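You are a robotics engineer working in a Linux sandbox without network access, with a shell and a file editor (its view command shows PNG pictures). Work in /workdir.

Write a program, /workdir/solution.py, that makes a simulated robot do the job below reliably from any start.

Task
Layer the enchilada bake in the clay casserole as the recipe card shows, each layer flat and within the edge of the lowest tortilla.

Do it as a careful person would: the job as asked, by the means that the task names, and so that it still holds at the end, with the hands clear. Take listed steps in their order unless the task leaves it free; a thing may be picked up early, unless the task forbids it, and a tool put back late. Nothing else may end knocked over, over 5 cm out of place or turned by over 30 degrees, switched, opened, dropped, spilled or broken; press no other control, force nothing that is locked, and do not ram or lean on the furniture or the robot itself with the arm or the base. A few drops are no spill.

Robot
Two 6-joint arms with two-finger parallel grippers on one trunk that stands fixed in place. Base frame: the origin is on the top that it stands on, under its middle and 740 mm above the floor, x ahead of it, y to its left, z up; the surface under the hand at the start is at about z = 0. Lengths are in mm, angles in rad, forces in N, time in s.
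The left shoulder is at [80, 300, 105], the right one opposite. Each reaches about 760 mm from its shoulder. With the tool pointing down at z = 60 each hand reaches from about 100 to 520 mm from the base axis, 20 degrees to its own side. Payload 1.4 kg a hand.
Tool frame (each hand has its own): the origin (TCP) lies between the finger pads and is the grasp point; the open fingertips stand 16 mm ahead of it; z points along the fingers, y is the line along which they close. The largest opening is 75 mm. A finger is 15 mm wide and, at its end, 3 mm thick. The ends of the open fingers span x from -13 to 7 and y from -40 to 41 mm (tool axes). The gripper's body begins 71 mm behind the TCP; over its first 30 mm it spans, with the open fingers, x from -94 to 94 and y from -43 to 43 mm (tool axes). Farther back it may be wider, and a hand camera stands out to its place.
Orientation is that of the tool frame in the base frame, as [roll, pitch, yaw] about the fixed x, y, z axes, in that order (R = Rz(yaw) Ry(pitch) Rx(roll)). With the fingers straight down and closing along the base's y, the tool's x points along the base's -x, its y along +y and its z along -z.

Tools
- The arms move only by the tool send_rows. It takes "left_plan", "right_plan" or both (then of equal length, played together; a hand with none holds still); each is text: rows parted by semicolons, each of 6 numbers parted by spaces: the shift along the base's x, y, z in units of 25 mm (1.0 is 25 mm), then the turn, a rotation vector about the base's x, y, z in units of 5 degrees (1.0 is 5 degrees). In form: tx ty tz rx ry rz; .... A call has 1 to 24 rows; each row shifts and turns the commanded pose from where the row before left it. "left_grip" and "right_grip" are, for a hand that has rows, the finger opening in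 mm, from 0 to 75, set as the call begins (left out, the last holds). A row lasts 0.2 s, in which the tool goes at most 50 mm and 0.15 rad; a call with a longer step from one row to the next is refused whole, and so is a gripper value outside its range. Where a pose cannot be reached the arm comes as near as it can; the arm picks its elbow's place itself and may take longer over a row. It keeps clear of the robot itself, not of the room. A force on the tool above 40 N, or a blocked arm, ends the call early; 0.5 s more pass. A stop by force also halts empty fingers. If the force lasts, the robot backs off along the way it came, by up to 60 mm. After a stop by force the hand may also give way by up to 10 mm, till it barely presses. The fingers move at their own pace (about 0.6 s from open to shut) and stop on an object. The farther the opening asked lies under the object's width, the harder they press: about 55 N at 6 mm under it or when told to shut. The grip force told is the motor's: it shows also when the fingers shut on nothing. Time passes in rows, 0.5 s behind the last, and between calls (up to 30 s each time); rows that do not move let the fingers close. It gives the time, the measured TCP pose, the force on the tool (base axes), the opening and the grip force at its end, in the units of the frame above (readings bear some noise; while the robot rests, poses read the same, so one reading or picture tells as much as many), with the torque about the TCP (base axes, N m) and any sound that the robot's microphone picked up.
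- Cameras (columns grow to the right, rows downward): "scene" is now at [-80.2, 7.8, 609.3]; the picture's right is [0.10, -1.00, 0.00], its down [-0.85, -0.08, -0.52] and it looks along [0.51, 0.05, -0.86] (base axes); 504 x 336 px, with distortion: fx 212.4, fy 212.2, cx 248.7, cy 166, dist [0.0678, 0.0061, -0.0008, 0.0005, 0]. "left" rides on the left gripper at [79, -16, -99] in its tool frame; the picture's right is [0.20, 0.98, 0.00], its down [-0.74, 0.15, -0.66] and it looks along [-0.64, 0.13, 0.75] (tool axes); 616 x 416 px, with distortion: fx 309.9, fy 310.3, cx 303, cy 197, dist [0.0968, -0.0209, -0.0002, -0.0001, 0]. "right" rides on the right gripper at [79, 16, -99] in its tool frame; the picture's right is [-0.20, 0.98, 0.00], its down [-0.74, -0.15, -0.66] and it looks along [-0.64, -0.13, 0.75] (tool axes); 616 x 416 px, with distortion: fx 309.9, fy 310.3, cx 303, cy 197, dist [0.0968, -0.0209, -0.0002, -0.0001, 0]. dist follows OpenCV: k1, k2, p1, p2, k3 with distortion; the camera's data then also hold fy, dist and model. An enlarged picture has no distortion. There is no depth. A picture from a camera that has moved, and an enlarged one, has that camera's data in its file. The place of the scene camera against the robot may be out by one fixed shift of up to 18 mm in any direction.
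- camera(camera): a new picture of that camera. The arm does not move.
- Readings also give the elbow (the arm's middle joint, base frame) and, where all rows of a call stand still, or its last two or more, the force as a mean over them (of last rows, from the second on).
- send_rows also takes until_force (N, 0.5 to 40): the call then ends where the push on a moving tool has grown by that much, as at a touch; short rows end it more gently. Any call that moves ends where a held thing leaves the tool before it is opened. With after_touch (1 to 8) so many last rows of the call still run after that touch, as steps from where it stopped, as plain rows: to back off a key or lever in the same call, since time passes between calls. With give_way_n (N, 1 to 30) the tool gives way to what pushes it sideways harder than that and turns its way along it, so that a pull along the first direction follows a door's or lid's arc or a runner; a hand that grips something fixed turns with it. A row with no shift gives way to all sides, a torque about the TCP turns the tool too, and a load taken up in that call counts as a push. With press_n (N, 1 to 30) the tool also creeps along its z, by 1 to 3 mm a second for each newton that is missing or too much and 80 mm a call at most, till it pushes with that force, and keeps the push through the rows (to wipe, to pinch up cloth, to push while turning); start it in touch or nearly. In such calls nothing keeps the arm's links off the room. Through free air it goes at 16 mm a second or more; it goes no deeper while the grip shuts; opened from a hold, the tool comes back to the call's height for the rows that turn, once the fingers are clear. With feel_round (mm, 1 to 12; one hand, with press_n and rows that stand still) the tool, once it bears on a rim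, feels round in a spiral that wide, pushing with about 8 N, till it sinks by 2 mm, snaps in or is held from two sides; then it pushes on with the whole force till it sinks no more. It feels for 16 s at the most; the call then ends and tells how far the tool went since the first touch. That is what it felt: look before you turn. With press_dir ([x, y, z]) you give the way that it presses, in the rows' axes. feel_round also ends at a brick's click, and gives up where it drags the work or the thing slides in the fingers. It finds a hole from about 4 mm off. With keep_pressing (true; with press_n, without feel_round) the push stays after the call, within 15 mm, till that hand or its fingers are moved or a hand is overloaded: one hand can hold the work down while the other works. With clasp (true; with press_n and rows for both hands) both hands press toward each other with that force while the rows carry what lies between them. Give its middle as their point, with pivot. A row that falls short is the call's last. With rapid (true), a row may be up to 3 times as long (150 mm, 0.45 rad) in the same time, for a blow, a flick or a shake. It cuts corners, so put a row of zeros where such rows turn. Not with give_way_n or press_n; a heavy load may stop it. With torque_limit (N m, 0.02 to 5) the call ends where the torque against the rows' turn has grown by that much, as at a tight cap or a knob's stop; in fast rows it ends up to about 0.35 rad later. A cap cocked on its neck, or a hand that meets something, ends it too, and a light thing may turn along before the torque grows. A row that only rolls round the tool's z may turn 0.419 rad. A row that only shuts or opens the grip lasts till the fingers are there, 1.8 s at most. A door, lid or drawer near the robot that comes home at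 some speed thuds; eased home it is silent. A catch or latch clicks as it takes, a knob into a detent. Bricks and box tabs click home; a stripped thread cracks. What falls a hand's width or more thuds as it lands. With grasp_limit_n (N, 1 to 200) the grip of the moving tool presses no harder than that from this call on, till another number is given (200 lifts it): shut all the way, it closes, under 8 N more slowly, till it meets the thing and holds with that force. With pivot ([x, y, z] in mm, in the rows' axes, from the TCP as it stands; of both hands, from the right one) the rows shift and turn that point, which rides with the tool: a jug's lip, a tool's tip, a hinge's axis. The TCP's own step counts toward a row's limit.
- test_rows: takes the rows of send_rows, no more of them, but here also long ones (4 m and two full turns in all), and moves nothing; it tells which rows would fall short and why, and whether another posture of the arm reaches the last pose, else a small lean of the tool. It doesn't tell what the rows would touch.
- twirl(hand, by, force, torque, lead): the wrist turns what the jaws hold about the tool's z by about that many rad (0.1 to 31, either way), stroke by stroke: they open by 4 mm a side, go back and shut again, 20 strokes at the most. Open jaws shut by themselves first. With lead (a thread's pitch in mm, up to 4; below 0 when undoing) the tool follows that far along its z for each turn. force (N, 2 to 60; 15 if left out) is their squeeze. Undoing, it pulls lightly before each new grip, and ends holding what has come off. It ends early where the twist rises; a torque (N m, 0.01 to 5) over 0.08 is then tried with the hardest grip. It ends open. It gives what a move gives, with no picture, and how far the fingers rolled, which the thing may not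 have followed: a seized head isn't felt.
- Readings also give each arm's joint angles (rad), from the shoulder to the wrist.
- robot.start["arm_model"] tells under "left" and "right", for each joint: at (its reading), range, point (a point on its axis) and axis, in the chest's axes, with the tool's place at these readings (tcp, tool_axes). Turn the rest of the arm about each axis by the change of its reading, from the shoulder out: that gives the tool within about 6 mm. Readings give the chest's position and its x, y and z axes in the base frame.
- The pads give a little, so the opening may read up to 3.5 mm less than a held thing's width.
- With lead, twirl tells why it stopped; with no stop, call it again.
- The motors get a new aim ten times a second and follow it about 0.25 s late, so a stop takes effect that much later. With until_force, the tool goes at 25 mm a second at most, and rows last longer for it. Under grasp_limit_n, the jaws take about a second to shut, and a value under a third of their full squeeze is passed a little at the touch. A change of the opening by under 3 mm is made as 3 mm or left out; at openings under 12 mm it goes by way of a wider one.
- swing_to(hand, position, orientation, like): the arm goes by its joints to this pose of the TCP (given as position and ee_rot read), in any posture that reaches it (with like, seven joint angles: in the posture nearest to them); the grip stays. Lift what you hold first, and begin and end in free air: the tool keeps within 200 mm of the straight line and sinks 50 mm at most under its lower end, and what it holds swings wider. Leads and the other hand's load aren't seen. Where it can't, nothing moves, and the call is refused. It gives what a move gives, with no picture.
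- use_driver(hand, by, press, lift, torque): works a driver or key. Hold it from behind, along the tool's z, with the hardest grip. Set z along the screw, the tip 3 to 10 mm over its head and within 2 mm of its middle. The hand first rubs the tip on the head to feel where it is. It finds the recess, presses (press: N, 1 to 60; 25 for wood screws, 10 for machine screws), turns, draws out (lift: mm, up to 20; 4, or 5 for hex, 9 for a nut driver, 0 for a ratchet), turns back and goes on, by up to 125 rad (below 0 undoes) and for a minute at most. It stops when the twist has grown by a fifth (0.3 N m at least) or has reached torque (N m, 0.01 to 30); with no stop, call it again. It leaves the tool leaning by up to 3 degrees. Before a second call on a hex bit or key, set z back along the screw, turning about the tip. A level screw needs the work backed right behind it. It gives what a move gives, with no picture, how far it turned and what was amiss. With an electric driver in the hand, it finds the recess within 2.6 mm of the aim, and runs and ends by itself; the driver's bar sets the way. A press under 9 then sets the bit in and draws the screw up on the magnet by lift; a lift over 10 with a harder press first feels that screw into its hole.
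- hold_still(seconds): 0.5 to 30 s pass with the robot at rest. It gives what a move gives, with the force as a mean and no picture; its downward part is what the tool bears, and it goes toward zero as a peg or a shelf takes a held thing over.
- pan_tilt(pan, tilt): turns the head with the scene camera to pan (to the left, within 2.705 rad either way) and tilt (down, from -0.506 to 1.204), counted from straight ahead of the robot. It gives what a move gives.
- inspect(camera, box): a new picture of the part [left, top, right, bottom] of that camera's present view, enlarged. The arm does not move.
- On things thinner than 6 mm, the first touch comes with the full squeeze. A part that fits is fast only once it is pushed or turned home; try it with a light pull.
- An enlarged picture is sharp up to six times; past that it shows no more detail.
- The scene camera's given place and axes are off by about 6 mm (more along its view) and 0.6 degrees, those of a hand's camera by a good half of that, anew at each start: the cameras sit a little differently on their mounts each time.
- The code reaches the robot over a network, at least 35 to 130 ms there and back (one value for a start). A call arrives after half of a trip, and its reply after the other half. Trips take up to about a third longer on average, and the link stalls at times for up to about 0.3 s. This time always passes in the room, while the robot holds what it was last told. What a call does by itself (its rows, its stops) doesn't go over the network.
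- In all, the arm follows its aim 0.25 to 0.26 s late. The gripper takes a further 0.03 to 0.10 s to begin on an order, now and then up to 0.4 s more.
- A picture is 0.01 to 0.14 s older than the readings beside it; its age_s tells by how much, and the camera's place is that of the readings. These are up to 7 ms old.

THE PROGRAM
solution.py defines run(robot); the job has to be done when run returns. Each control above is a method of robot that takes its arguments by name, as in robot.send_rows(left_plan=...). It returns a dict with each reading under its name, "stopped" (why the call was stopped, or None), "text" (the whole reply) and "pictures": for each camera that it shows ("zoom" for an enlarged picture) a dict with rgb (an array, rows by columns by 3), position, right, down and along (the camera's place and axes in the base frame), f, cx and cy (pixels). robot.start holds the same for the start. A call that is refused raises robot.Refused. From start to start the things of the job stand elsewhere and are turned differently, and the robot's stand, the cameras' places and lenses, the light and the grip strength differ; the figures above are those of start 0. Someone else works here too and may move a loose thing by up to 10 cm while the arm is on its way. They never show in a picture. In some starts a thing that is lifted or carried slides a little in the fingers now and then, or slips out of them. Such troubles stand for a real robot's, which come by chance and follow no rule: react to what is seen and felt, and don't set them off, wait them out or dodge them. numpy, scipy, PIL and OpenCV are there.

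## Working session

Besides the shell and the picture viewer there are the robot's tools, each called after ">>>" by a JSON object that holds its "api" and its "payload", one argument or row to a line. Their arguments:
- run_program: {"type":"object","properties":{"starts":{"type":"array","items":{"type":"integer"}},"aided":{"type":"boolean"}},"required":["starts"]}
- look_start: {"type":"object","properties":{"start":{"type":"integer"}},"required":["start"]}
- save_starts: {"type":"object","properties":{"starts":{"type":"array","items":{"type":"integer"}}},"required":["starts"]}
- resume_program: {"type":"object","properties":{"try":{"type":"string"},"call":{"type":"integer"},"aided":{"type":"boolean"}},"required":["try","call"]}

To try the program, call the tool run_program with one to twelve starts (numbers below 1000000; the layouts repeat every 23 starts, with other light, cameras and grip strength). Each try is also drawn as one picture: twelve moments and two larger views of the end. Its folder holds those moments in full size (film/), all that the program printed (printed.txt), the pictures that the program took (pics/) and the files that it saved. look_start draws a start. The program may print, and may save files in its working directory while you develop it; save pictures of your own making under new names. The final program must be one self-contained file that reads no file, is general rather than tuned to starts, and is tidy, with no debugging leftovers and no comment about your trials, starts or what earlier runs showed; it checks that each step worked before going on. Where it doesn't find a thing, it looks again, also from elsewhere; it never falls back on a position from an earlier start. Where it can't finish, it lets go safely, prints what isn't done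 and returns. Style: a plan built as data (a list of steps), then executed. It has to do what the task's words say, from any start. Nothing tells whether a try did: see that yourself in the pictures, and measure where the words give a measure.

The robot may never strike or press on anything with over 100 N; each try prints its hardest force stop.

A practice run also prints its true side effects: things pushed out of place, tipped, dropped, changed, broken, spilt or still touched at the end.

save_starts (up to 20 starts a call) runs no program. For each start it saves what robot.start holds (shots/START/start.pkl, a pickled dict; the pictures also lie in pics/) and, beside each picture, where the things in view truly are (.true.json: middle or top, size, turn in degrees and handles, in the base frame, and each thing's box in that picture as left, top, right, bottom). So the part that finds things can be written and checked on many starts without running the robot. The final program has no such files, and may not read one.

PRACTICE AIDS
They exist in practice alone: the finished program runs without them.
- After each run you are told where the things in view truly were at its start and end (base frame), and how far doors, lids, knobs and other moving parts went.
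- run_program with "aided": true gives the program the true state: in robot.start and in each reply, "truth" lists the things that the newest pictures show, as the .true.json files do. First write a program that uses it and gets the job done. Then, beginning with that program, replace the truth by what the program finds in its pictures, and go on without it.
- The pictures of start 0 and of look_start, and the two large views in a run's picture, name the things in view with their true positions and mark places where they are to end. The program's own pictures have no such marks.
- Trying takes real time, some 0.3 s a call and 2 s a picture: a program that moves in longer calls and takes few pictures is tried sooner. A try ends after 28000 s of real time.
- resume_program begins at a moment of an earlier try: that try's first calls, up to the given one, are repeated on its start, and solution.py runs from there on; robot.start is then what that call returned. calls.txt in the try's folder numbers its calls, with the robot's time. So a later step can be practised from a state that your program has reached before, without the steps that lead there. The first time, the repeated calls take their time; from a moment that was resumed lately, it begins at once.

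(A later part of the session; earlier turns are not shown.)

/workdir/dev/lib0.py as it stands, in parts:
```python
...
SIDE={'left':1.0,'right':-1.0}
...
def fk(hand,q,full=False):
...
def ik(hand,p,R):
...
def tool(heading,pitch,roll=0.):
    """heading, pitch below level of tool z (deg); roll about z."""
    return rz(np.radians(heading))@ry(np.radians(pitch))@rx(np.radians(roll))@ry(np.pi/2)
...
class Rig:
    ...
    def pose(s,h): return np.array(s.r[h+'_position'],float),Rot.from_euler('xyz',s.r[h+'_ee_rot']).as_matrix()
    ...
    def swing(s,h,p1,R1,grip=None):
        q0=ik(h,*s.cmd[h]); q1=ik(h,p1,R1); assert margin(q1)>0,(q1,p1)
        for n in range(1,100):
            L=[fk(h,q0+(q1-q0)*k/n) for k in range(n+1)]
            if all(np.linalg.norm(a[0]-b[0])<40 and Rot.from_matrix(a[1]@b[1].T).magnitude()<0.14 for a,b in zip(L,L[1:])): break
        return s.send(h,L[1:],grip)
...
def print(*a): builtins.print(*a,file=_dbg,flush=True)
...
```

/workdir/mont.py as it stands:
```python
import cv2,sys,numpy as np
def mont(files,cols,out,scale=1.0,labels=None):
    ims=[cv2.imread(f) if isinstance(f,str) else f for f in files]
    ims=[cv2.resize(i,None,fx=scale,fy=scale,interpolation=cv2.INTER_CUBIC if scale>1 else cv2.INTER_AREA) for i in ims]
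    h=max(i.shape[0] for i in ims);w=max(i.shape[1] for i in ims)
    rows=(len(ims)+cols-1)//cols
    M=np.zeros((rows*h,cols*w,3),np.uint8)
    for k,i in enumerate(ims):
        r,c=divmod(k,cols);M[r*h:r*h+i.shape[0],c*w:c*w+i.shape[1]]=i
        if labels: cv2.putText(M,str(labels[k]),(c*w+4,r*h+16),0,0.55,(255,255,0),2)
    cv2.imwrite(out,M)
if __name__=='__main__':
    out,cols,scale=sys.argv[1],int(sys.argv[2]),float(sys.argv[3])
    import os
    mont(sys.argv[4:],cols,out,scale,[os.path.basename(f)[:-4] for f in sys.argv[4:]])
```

View /workdir/tmp/m.png

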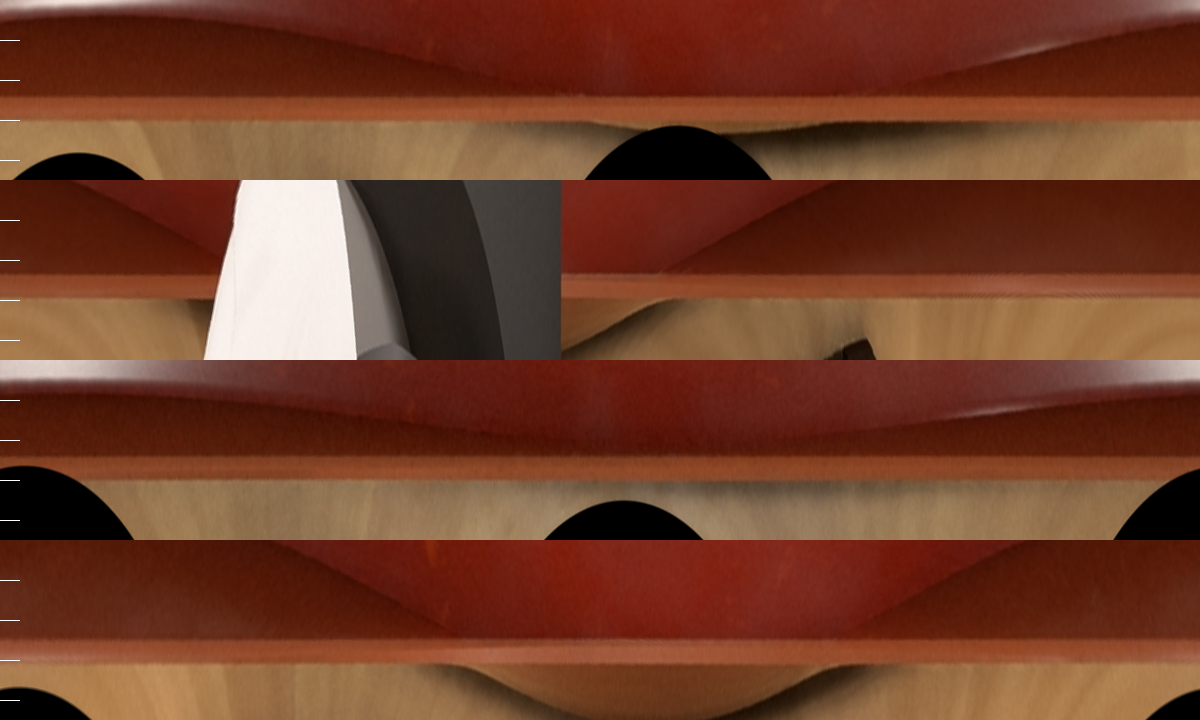

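```bash
cd /workdir && cat > exp.py <<'E'
def run(robot):
    g=Rig(robot); D=[]
    r=robot.camera(camera='left'); print([k for k in r]); print(r['text'])
    def both(Q):
        a={}
        for h in SIDE:
            p,R=g.cmd[h]; p1,R1=fk(h,Q[h]); g.cmd[h]=(p1,R1)
            a[h+'_plan']=' '.join('%.4f'%v for v in np.r_[(p1-p)/25,Rot.from_matrix(R1@R.T).as_rotvec(degrees=True)/5])
        g.r=robot.send_rows(**a)
        D.append([[Q[h],ik(h,*g.pose(h))] for h in SIDE])
    for x,z,pitch in ((300,110,80),(520,110,60)):
        for h in SIDE: g.swing(h,np.array([x,300*SIDE[h],z]),tool(0,pitch))
        Q0={h:ik(h,*g.cmd[h]) for h in SIDE}
        for k in [1,2,3,4,3,2,1,0,-1,-2,-3,-4,-3,-2,-1,0,1,2]:
            both({h:Q0[h]+k*0.008*np.array([1,1,-1,1,1,1]) for h in SIDE})
        g.r=robot.hold_still(seconds=3); D.append([[ik(h,*g.cmd[h]),ik(h,*g.pose(h))] for h in SIDE])
    pickle.dump(np.array(D),open('log.pkl','wb'))
E
cat dev/lib0.py exp.py > solution.py
```

```text
(no output)
```

>>> {"api": "run_program", "payload": {
  "starts": [0,5,19]
}}

```text
start 0: the program ran to its end; ended at 43 s after 43 calls; force stops 0; side effects: none; picture: runs/010_start0/film.png
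truly, at the start (base frame, mm): sauced tortilla middle [258.0, 362.0, 19.0], its own corners [[303.0, 310.0, 18.0], [311.0, 406.0, 19.0], [214.0, 415.0, 19.0], [206.0, 317.0, 19.0]], 100% lying open; sauced tortilla middle [273.0, 527.0, 19.0], its own corners [[338.0, 505.0, 19.0], [295.0, 592.0, 19.0], [207.0, 550.0, 19.0], [250.0, 461.0, 19.0]], 100% lying open; sauced tortilla middle [413.0, 432.0, 19.0], its own corners [[481.0, 447.0, 19.0], [399.0, 499.0, 19.0], [347.0, 418.0, 19.0], [428.0, 364.0, 19.0]], 100% lying open; cheese slice middle [282.0, -118.0, 19.0], its own corners [[313.0, -165.0, 19.0], [328.0, -87.0, 19.0], [251.0, -72.0, 19.0], [235.0, -150.0, 19.0]], 100% lying open; cheese slice middle [256.0, -248.0, 19.0], its own corners [[303.0, -278.0, 19.0], [285.0, -201.0, 19.0], [208.0, -218.0, 19.0], [225.0, -296.0, 19.0]], 100% lying open; cheese slice middle [230.0, -377.0, 19.0], its own corners [[286.0, -385.0, 19.0], [238.0, -323.0, 19.0], [175.0, -369.0, 19.0], [221.0, -433.0, 19.0]], 100% lying open; mushroom slice middle [544.0, -336.0, 13.0], turned 103.0 degrees; mushroom slice middle [414.0, -219.0, 13.0], turned -90.0 degrees; mushroom slice middle [414.0, -299.0, 13.0], turned -83.0 degrees; onion slice middle [511.0, -141.0, 13.0], turned -139.0 degrees; onion slice middle [596.0, -124.0, 5.0], turned 88.0 degrees; onion slice middle [498.0, -63.0, 5.0], turned -70.0 degrees; jalapeno ring middle [436.0, -59.0, 5.0], turned 172.0 degrees; jalapeno ring middle [622.0, -341.0, 5.0], turned 172.0 degrees; jalapeno ring middle [487.0, -208.0, 13.0], turned -179.0 degrees; clay casserole middle [352.0, 129.0, 22.0], turned -96.0 degrees
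truly, at the end (base frame, mm): sauced tortilla middle [258.0, 362.0, 19.0], its own corners [[303.0, 310.0, 18.0], [311.0, 406.0, 19.0], [214.0, 415.0, 19.0], [206.0, 317.0, 19.0]], 100% lying open; sauced tortilla middle [273.0, 527.0, 19.0], its own corners [[338.0, 505.0, 19.0], [295.0, 592.0, 19.0], [207.0, 550.0, 19.0], [250.0, 461.0, 19.0]], 100% lying open; sauced tortilla middle [413.0, 432.0, 19.0], its own corners [[481.0, 447.0, 19.0], [399.0, 499.0, 19.0], [347.0, 418.0, 19.0], [428.0, 364.0, 19.0]], 100% lying open; cheese slice middle [282.0, -118.0, 19.0], its own corners [[313.0, -165.0, 19.0], [328.0, -87.0, 19.0], [251.0, -72.0, 19.0], [235.0, -150.0, 19.0]], 100% lying open; cheese slice middle [256.0, -248.0, 19.0], its own corners [[303.0, -278.0, 19.0], [285.0, -201.0, 19.0], [208.0, -218.0, 19.0], [225.0, -296.0, 19.0]], 100% lying open; cheese slice middle [230.0, -377.0, 19.0], its own corners [[286.0, -385.0, 19.0], [238.0, -323.0, 19.0], [175.0, -369.0, 19.0], [221.0, -433.0, 19.0]], 100% lying open; mushroom slice middle [544.0, -336.0, 13.0], turned 103.0 degrees; mushroom slice middle [414.0, -219.0, 13.0], turned -90.0 degrees; mushroom slice middle [414.0, -299.0, 13.0], turned -83.0 degrees; onion slice middle [511.0, -141.0, 13.0], turned -139.0 degrees; onion slice middle [596.0, -124.0, 5.0], turned 88.0 degrees; onion slice middle [498.0, -63.0, 5.0], turned -70.0 degrees; jalapeno ring middle [436.0, -59.0, 5.0], turned 172.0 degrees; jalapeno ring middle [622.0, -341.0, 5.0], turned 172.0 degrees; jalapeno ring middle [487.0, -208.0, 13.0], turned -179.0 degrees; clay casserole middle [352.0, 129.0, 22.0], turned -96.0 degrees

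start 5: the program ran to its end; ended at 41 s after 43 calls; force stops 0; side effects: none; picture: runs/010_start5/film.png
truly, at the start (base frame, mm): sauced tortilla middle [233.0, 364.0, 19.0], its own corners [[275.0, 310.0, 18.0], [288.0, 407.0, 19.0], [191.0, 419.0, 19.0], [179.0, 322.0, 19.0]], 100% lying open; sauced tortilla middle [254.0, 529.0, 19.0], its own corners [[318.0, 504.0, 19.0], [279.0, 593.0, 19.0], [189.0, 554.0, 19.0], [229.0, 464.0, 19.0]], 100% lying open; sauced tortilla middle [391.0, 428.0, 19.0], its own corners [[459.0, 440.0, 19.0], [379.0, 495.0, 19.0], [324.0, 417.0, 19.0], [402.0, 359.0, 19.0]], 100% lying open; cheese slice middle [223.0, -76.0, 19.0], its own corners [[267.0, -109.0, 19.0], [256.0, -31.0, 19.0], [178.0, -42.0, 19.0], [189.0, -121.0, 19.0]], 100% lying open; cheese slice middle [241.0, -207.0, 19.0], its own corners [[295.0, -219.0, 19.0], [253.0, -153.0, 19.0], [186.0, -194.0, 19.0], [228.0, -262.0, 19.0]], 100% lying open; cheese slice middle [260.0, -337.0, 19.0], its own corners [[315.0, -326.0, 19.0], [249.0, -283.0, 19.0], [205.0, -348.0, 19.0], [270.0, -393.0, 19.0]], 100% lying open; mushroom slice middle [456.0, -140.0, 13.0], turned 132.0 degrees; mushroom slice middle [541.0, -303.0, 13.0], turned 151.0 degrees; mushroom slice middle [621.0, -233.0, 5.0], turned 110.0 degrees; onion slice middle [397.0, -317.0, 13.0], turned 38.0 degrees; onion slice middle [391.0, -48.0, 5.0], turned -44.0 degrees; onion slice middle [488.0, -414.0, 5.0], turned -14.0 degrees; jalapeno ring middle [495.0, -15.0, 5.0], turned -86.0 degrees; jalapeno ring middle [480.0, -68.0, 5.0], turned -84.0 degrees; jalapeno ring middle [454.0, -341.0, 13.0], turned -58.0 degrees; clay casserole middle [298.0, 135.0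, 22.0], turned -95.0 degrees
truly, at the end (base frame, mm): sauced tortilla middle [233.0, 364.0, 19.0], its own corners [[275.0, 310.0, 18.0], [288.0, 407.0, 19.0], [191.0, 419.0, 19.0], [179.0, 322.0, 19.0]], 100% lying open; sauced tortilla middle [254.0, 529.0, 19.0], its own corners [[318.0, 504.0, 19.0], [279.0, 593.0, 19.0], [189.0, 554.0, 19.0], [229.0, 464.0, 19.0]], 100% lying open; sauced tortilla middle [391.0, 428.0, 19.0], its own corners [[459.0, 440.0, 19.0], [379.0, 495.0, 19.0], [324.0, 417.0, 19.0], [402.0, 359.0, 19.0]], 100% lying open; cheese slice middle [223.0, -76.0, 19.0], its own corners [[267.0, -109.0, 19.0], [256.0, -31.0, 19.0], [178.0, -42.0, 19.0], [189.0, -121.0, 19.0]], 100% lying open; cheese slice middle [241.0, -207.0, 19.0], its own corners [[295.0, -219.0, 19.0], [253.0, -153.0, 19.0], [186.0, -194.0, 19.0], [228.0, -262.0, 19.0]], 100% lying open; cheese slice middle [260.0, -337.0, 19.0], its own corners [[315.0, -326.0, 19.0], [249.0, -283.0, 19.0], [205.0, -348.0, 19.0], [270.0, -393.0, 19.0]], 100% lying open; mushroom slice middle [456.0, -140.0, 13.0], turned 132.0 degrees; mushroom slice middle [541.0, -303.0, 13.0], turned 151.0 degrees; mushroom slice middle [621.0, -233.0, 5.0], turned 110.0 degrees; onion slice middle [397.0, -317.0, 13.0], turned 38.0 degrees; onion slice middle [391.0, -48.0, 5.0], turned -44.0 degrees; onion slice middle [488.0, -414.0, 5.0], turned -14.0 degrees; jalapeno ring middle [495.0, -15.0, 5.0], turned -86.0 degrees; jalapeno ring middle [480.0, -68.0, 5.0], turned -84.0 degrees; clay casserole middle [298.0, 135.0, 22.0], turned -95.0 degrees; filling board middle [471.0, -219.0, 4.0], turned -90.0 degrees

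start 19: the program ran to its end; ended at 43 s after 43 calls; force stops 0; side effects: none; picture: runs/010_start19/film.png
truly, at the start (base frame, mm): sauced tortilla middle [225.0, 250.0, 19.0], its own corners [[267.0, 197.0, 18.0], [279.0, 293.0, 19.0], [182.0, 305.0, 19.0], [170.0, 208.0, 19.0]], 100% lying open; sauced tortilla middle [244.0, 415.0, 19.0], its own corners [[308.0, 391.0, 19.0], [268.0, 479.0, 19.0], [179.0, 440.0, 19.0], [219.0, 350.0, 19.0]], 100% lying open; sauced tortilla middle [381.0, 316.0, 19.0], its own corners [[450.0, 328.0, 19.0], [369.0, 383.0, 19.0], [315.0, 303.0, 19.0], [394.0, 247.0, 19.0]], 100% lying open; cheese slice middle [265.0, -200.0, 19.0], its own corners [[300.0, -244.0, 19.0], [308.0, -165.0, 19.0], [230.0, -156.0, 19.0], [221.0, -236.0, 19.0]], 100% lying open; cheese slice middle [251.0, -332.0, 19.0], its own corners [[300.0, -357.0, 19.0], [276.0, -282.0, 19.0], [201.0, -306.0, 19.0], [225.0, -382.0, 19.0]], 100% lying open; cheese slice middle [237.0, -463.0, 19.0], its own corners [[293.0, -466.0, 19.0], [240.0, -408.0, 19.0], [181.0, -460.0, 19.0], [233.0, -519.0, 19.0]], 100% lying open; mushroom slice middle [443.0, -221.0, 13.0], turned -2.0 degrees; mushroom slice middle [386.0, -123.0, 5.0], turned -92.0 degrees; mushroom slice middle [414.0, -399.0, 13.0], turned -83.0 degrees; onion slice middle [492.0, -2.0, 5.0], turned 117.0 degrees; onion slice middle [406.0, -496.0, 5.0], turned 128.0 degrees; onion slice middle [474.0, -359.0, 13.0], turned 112.0 degrees; jalapeno ring middle [522.0, -353.0, 13.0], turned 84.0 degrees; jalapeno ring middle [660.0, -354.0, 5.0], turned -146.0 degrees; jalapeno ring middle [628.0, -463.0, 5.0], turned -7.0 degrees; clay casserole middle [336.0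, 25.0, 22.0], turned -93.0 degrees
truly, at the end (base frame, mm): sauced tortilla middle [225.0, 250.0, 19.0], its own corners [[267.0, 197.0, 18.0], [279.0, 293.0, 19.0], [182.0, 305.0, 19.0], [170.0, 208.0, 19.0]], 100% lying open; sauced tortilla middle [244.0, 415.0, 19.0], its own corners [[308.0, 391.0, 19.0], [268.0, 479.0, 19.0], [179.0, 440.0, 19.0], [219.0, 350.0, 19.0]], 100% lying open; sauced tortilla middle [381.0, 316.0, 19.0], its own corners [[450.0, 328.0, 19.0], [369.0, 383.0, 19.0], [315.0, 303.0, 19.0], [394.0, 247.0, 19.0]], 100% lying open; cheese slice middle [265.0, -200.0, 19.0], its own corners [[300.0, -244.0, 19.0], [308.0, -165.0, 19.0], [230.0, -156.0, 19.0], [221.0, -236.0, 19.0]], 100% lying open; cheese slice middle [251.0, -332.0, 19.0], its own corners [[300.0, -357.0, 19.0], [276.0, -282.0, 19.0], [201.0, -306.0, 19.0], [225.0, -382.0, 19.0]], 100% lying open; cheese slice middle [237.0, -463.0, 19.0], its own corners [[293.0, -466.0, 19.0], [240.0, -408.0, 19.0], [181.0, -460.0, 19.0], [233.0, -519.0, 19.0]], 100% lying open; mushroom slice middle [443.0, -221.0, 13.0], turned -2.0 degrees; mushroom slice middle [386.0, -123.0, 5.0], turned -92.0 degrees; mushroom slice middle [414.0, -399.0, 13.0], turned -83.0 degrees; onion slice middle [492.0, -2.0, 5.0], turned 117.0 degrees; onion slice middle [406.0, -496.0, 5.0], turned 128.0 degrees; onion slice middle [474.0, -359.0, 13.0], turned 112.0 degrees; jalapeno ring middle [522.0, -353.0, 13.0], turned 84.0 degrees; jalapeno ring middle [660.0, -354.0, 5.0], turned -146.0 degrees; jalapeno ring middle [628.0, -463.0, 5.0], turned -7.0 degrees; clay casserole middle [336.0, 25.0, 22.0], turned -93.0 degrees
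```

```bash
cd /workdir && cat runs/010_start0/dbg.txt | cut -c1-600; python3 -c "
import pickle,numpy as np
np.set_printoptions(precision=0,suppress=True,linewidth=200)
for s in (0,19):
    D=pickle.load(open(f'runs/010_start{s}/log.pkl','rb'))
    for a in (0,1):
        print(s,a); print(np.round((D[:,a,0]-D[:,a,1]).T*1000*np.array([1,1,-1,1,1,1])[:,None]).astype(int))
"
```

```text
['stopped', 'text', 'taken', 'pictures']
taken
0 0
[[  3   5   5   1  -4  -6  -7  -4  -3  -7  -9  -5   0   5   5   5   3   4   3  -1   0   0   2  -4  -9  -3  -6  -5  -4  -4  -3   0   5   2   1   3   4   4]
 [  2   8  10   8   0  -8  -8 -15  -9  -9  -9  -5   2   9  11   9   5   5   7   7  11   7  14   6  -1  -8 -16 -20 -23 -20 -19  -9  -1   6  10  14  21  21]
 [  1   9  12  12   4  -6  -7 -14  -8  -9 -10  -6   1  10  13  12   7   9  10   7  12   5  12   4  -4  -6 -12 -15 -18 -10 -13  -1   6  12   4  12  17  17]
 [ -3   3   5   7   0  -9  -5 -11  -9  -9  -9  -7   0   4   8   8   4   6   6   2   8   3  11   0  -7  -3  -9 -11 -17 -11 -13  -2   2   6   1   5  11  11]
 [ 12  11   9   6   0  -5 -11  -9  -7 -14 -15 -10  -4   4   8  10   7   7   7   2   2   4   9   1  -6  -4 -12 -13  -9 -10  -9  -4   4   6   4   6  11  11]
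 [  1   7  12   7   0  -7 -11  -6  -6  -9  -9  -9  -1   4   8   6   4  12  11   0   2   4   6  -2  -9  -7 -11 -13  -6  -7  -8  -2   4   9   8  10  13  13]]
0 1
[[  3   5   4   1  -1  -3  -5  -7  -7  -8  -7  -8  -2   1   4   5   5   8   6   2   6   4   3  -1  -4  -5  -4  -3  -5  -5  -7  -5   2   4   8   4   8   7]
 [ -9  -4   1   9   2  -7 -12 -14 -10 -11 -15 -16  -7   0   8   7  11   6   6  15  11  14  11   3  -4 -12 -16 -10 -15 -22 -21 -12  -4   4  10  17  14  14]
 [  3   8   9  16   8  -1  -9 -11  -9  -9 -12 -18  -6   2  10  12  16  12  12  11   5  11   8  -2  -9 -17 -10   2  -5 -14 -15  -4   2  13  11  16  12  11]
 [ 13   8   8   8   2  -6 -11 -11 -10  -8 -11 -17  -6   1   5   8  10   7   7  -5  -3   3   1  -8  -9 -14  -9  -1  -6 -14 -14  -2  -1   7   4  11   6   5]
 [ 11   5   8   2  -2  -7 -10 -14 -11 -14  -8 -13  -5   1   5   7   7   9   9   4   9   7   1  -4  -4  -8  -4  -8  -7  -7 -12  -7   0   8  13   6  13  13]
 [  2   4   6   7   1  -4 -10  -6  -5 -10  -7 -12  -6   1   7   4   8  10   8   7   6   5   4  -3  -6  -3  -4  -5  -7  -5  -5   1   5  10   8   6   7   7]]
19 0
[[  0   3   6   6  -1  -4  -6  -5  -6  -8  -6  -5  -3   5  10   5   3   2   1  -2   1   2   4  -2  -6  -5  -5  -5  -7  -6  -5   2   5   9   7   7   6   6]
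 [ -4   3  11  10   2  -4 -10 -15 -14 -14 -14 -15  -6   2   8   7  10   9   8  16   9  10  18   8  -1  -7 -15 -16 -20 -16 -13  -5   3  12  11  15   9   8]
 [ -2   5  14  17   9   3  -6 -13 -13 -13 -14 -12  -3   5  12  12  12  10   9  15   7   5  15   6  -4  -8 -12  -7 -10  -7  -1   7  15  23  10  16   9   7]
 [ -1   5  13  12   3  -2  -8 -14  -9 -10 -10 -10  -2   6   4   8   9   4   4   1   1   3  13   1  -8  -6  -9  -5  -9  -7  -4   3   8  16   5  10   4   3]
 [ 10   8   7   6  -2  -7  -8  -7 -12 -13 -10  -9  -4   4   9   8   7   6   6   1   2   5  10   1  -5  -6  -7  -5 -10 -12  -8   1   5  12   9   5   7   7]
 [  1   1   6  10   3  -4 -10  -4  -8  -6 -10  -6   0   7  13   7   9   5   7   2   2   0   6  -5  -9  -6  -5  -6  -3 -10  -6   3   8   8   5   6   3   2]]
19 1
[[ -1   4   4   7   2  -4  -4  -8   0  -5  -2  -8  -2   3   8   3   7   8   8   0   4   5   4  -1  -6  -4  -4  -4  -3  -4  -4   1   6   7   9   8   7   6]
 [ -3   5  10   8   0  -7 -10  -8  -8 -11 -11 -11  -4   3  11   9  11   9  10  17  15  15  14   9   0  -7 -16 -10 -12 -14 -17  -8  -1   5  15  14  15  14]
 [  2  10  16  13   5  -3  -8  -6  -5  -9 -11 -12  -4   4  11  15  14  15  15  13  15  15  14   7  -2  -9 -15  -2  -4  -7  -9   2  10   9  18  13  16  14]
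 [  6  13  10   9   0  -7  -7  -7  -7 -11 -11 -12  -5   4   5   9  12  13  14  -3   3   8   8   1  -4 -12 -17  -7  -8  -9 -12  -2   5   3  11   8  12  11]
 [  8   8   8   6   0  -8  -3 -10  -4 -10  -5 -10  -2   4   8   3  12  10  10   2   4   6   4  -2  -5  -6  -5  -8  -3  -5  -9  -2   6   9  11   9   7   7]
 [ -2   3  10   9   3  -5  -5 -10  -5  -5  -7  -8  -2   6   6  10   8   9   9   1   5   4   3  -4  -9  -6  -6  -5  -8  -6  -8  -1   6   6   7   7   7   6]]
```

```bash
cd /workdir && ls runs/009_start13/pics/*left.png | wc -l; python3 mont.py tmp/m.png 4 0.62 $(ls runs/009_start13/pics/*left.png | tail -n +2 | head -18 | sed -n '1p;2p;4p;5p;6p;7p;8p;11p;12p;13p;17p;18p')
```

```text
19
```

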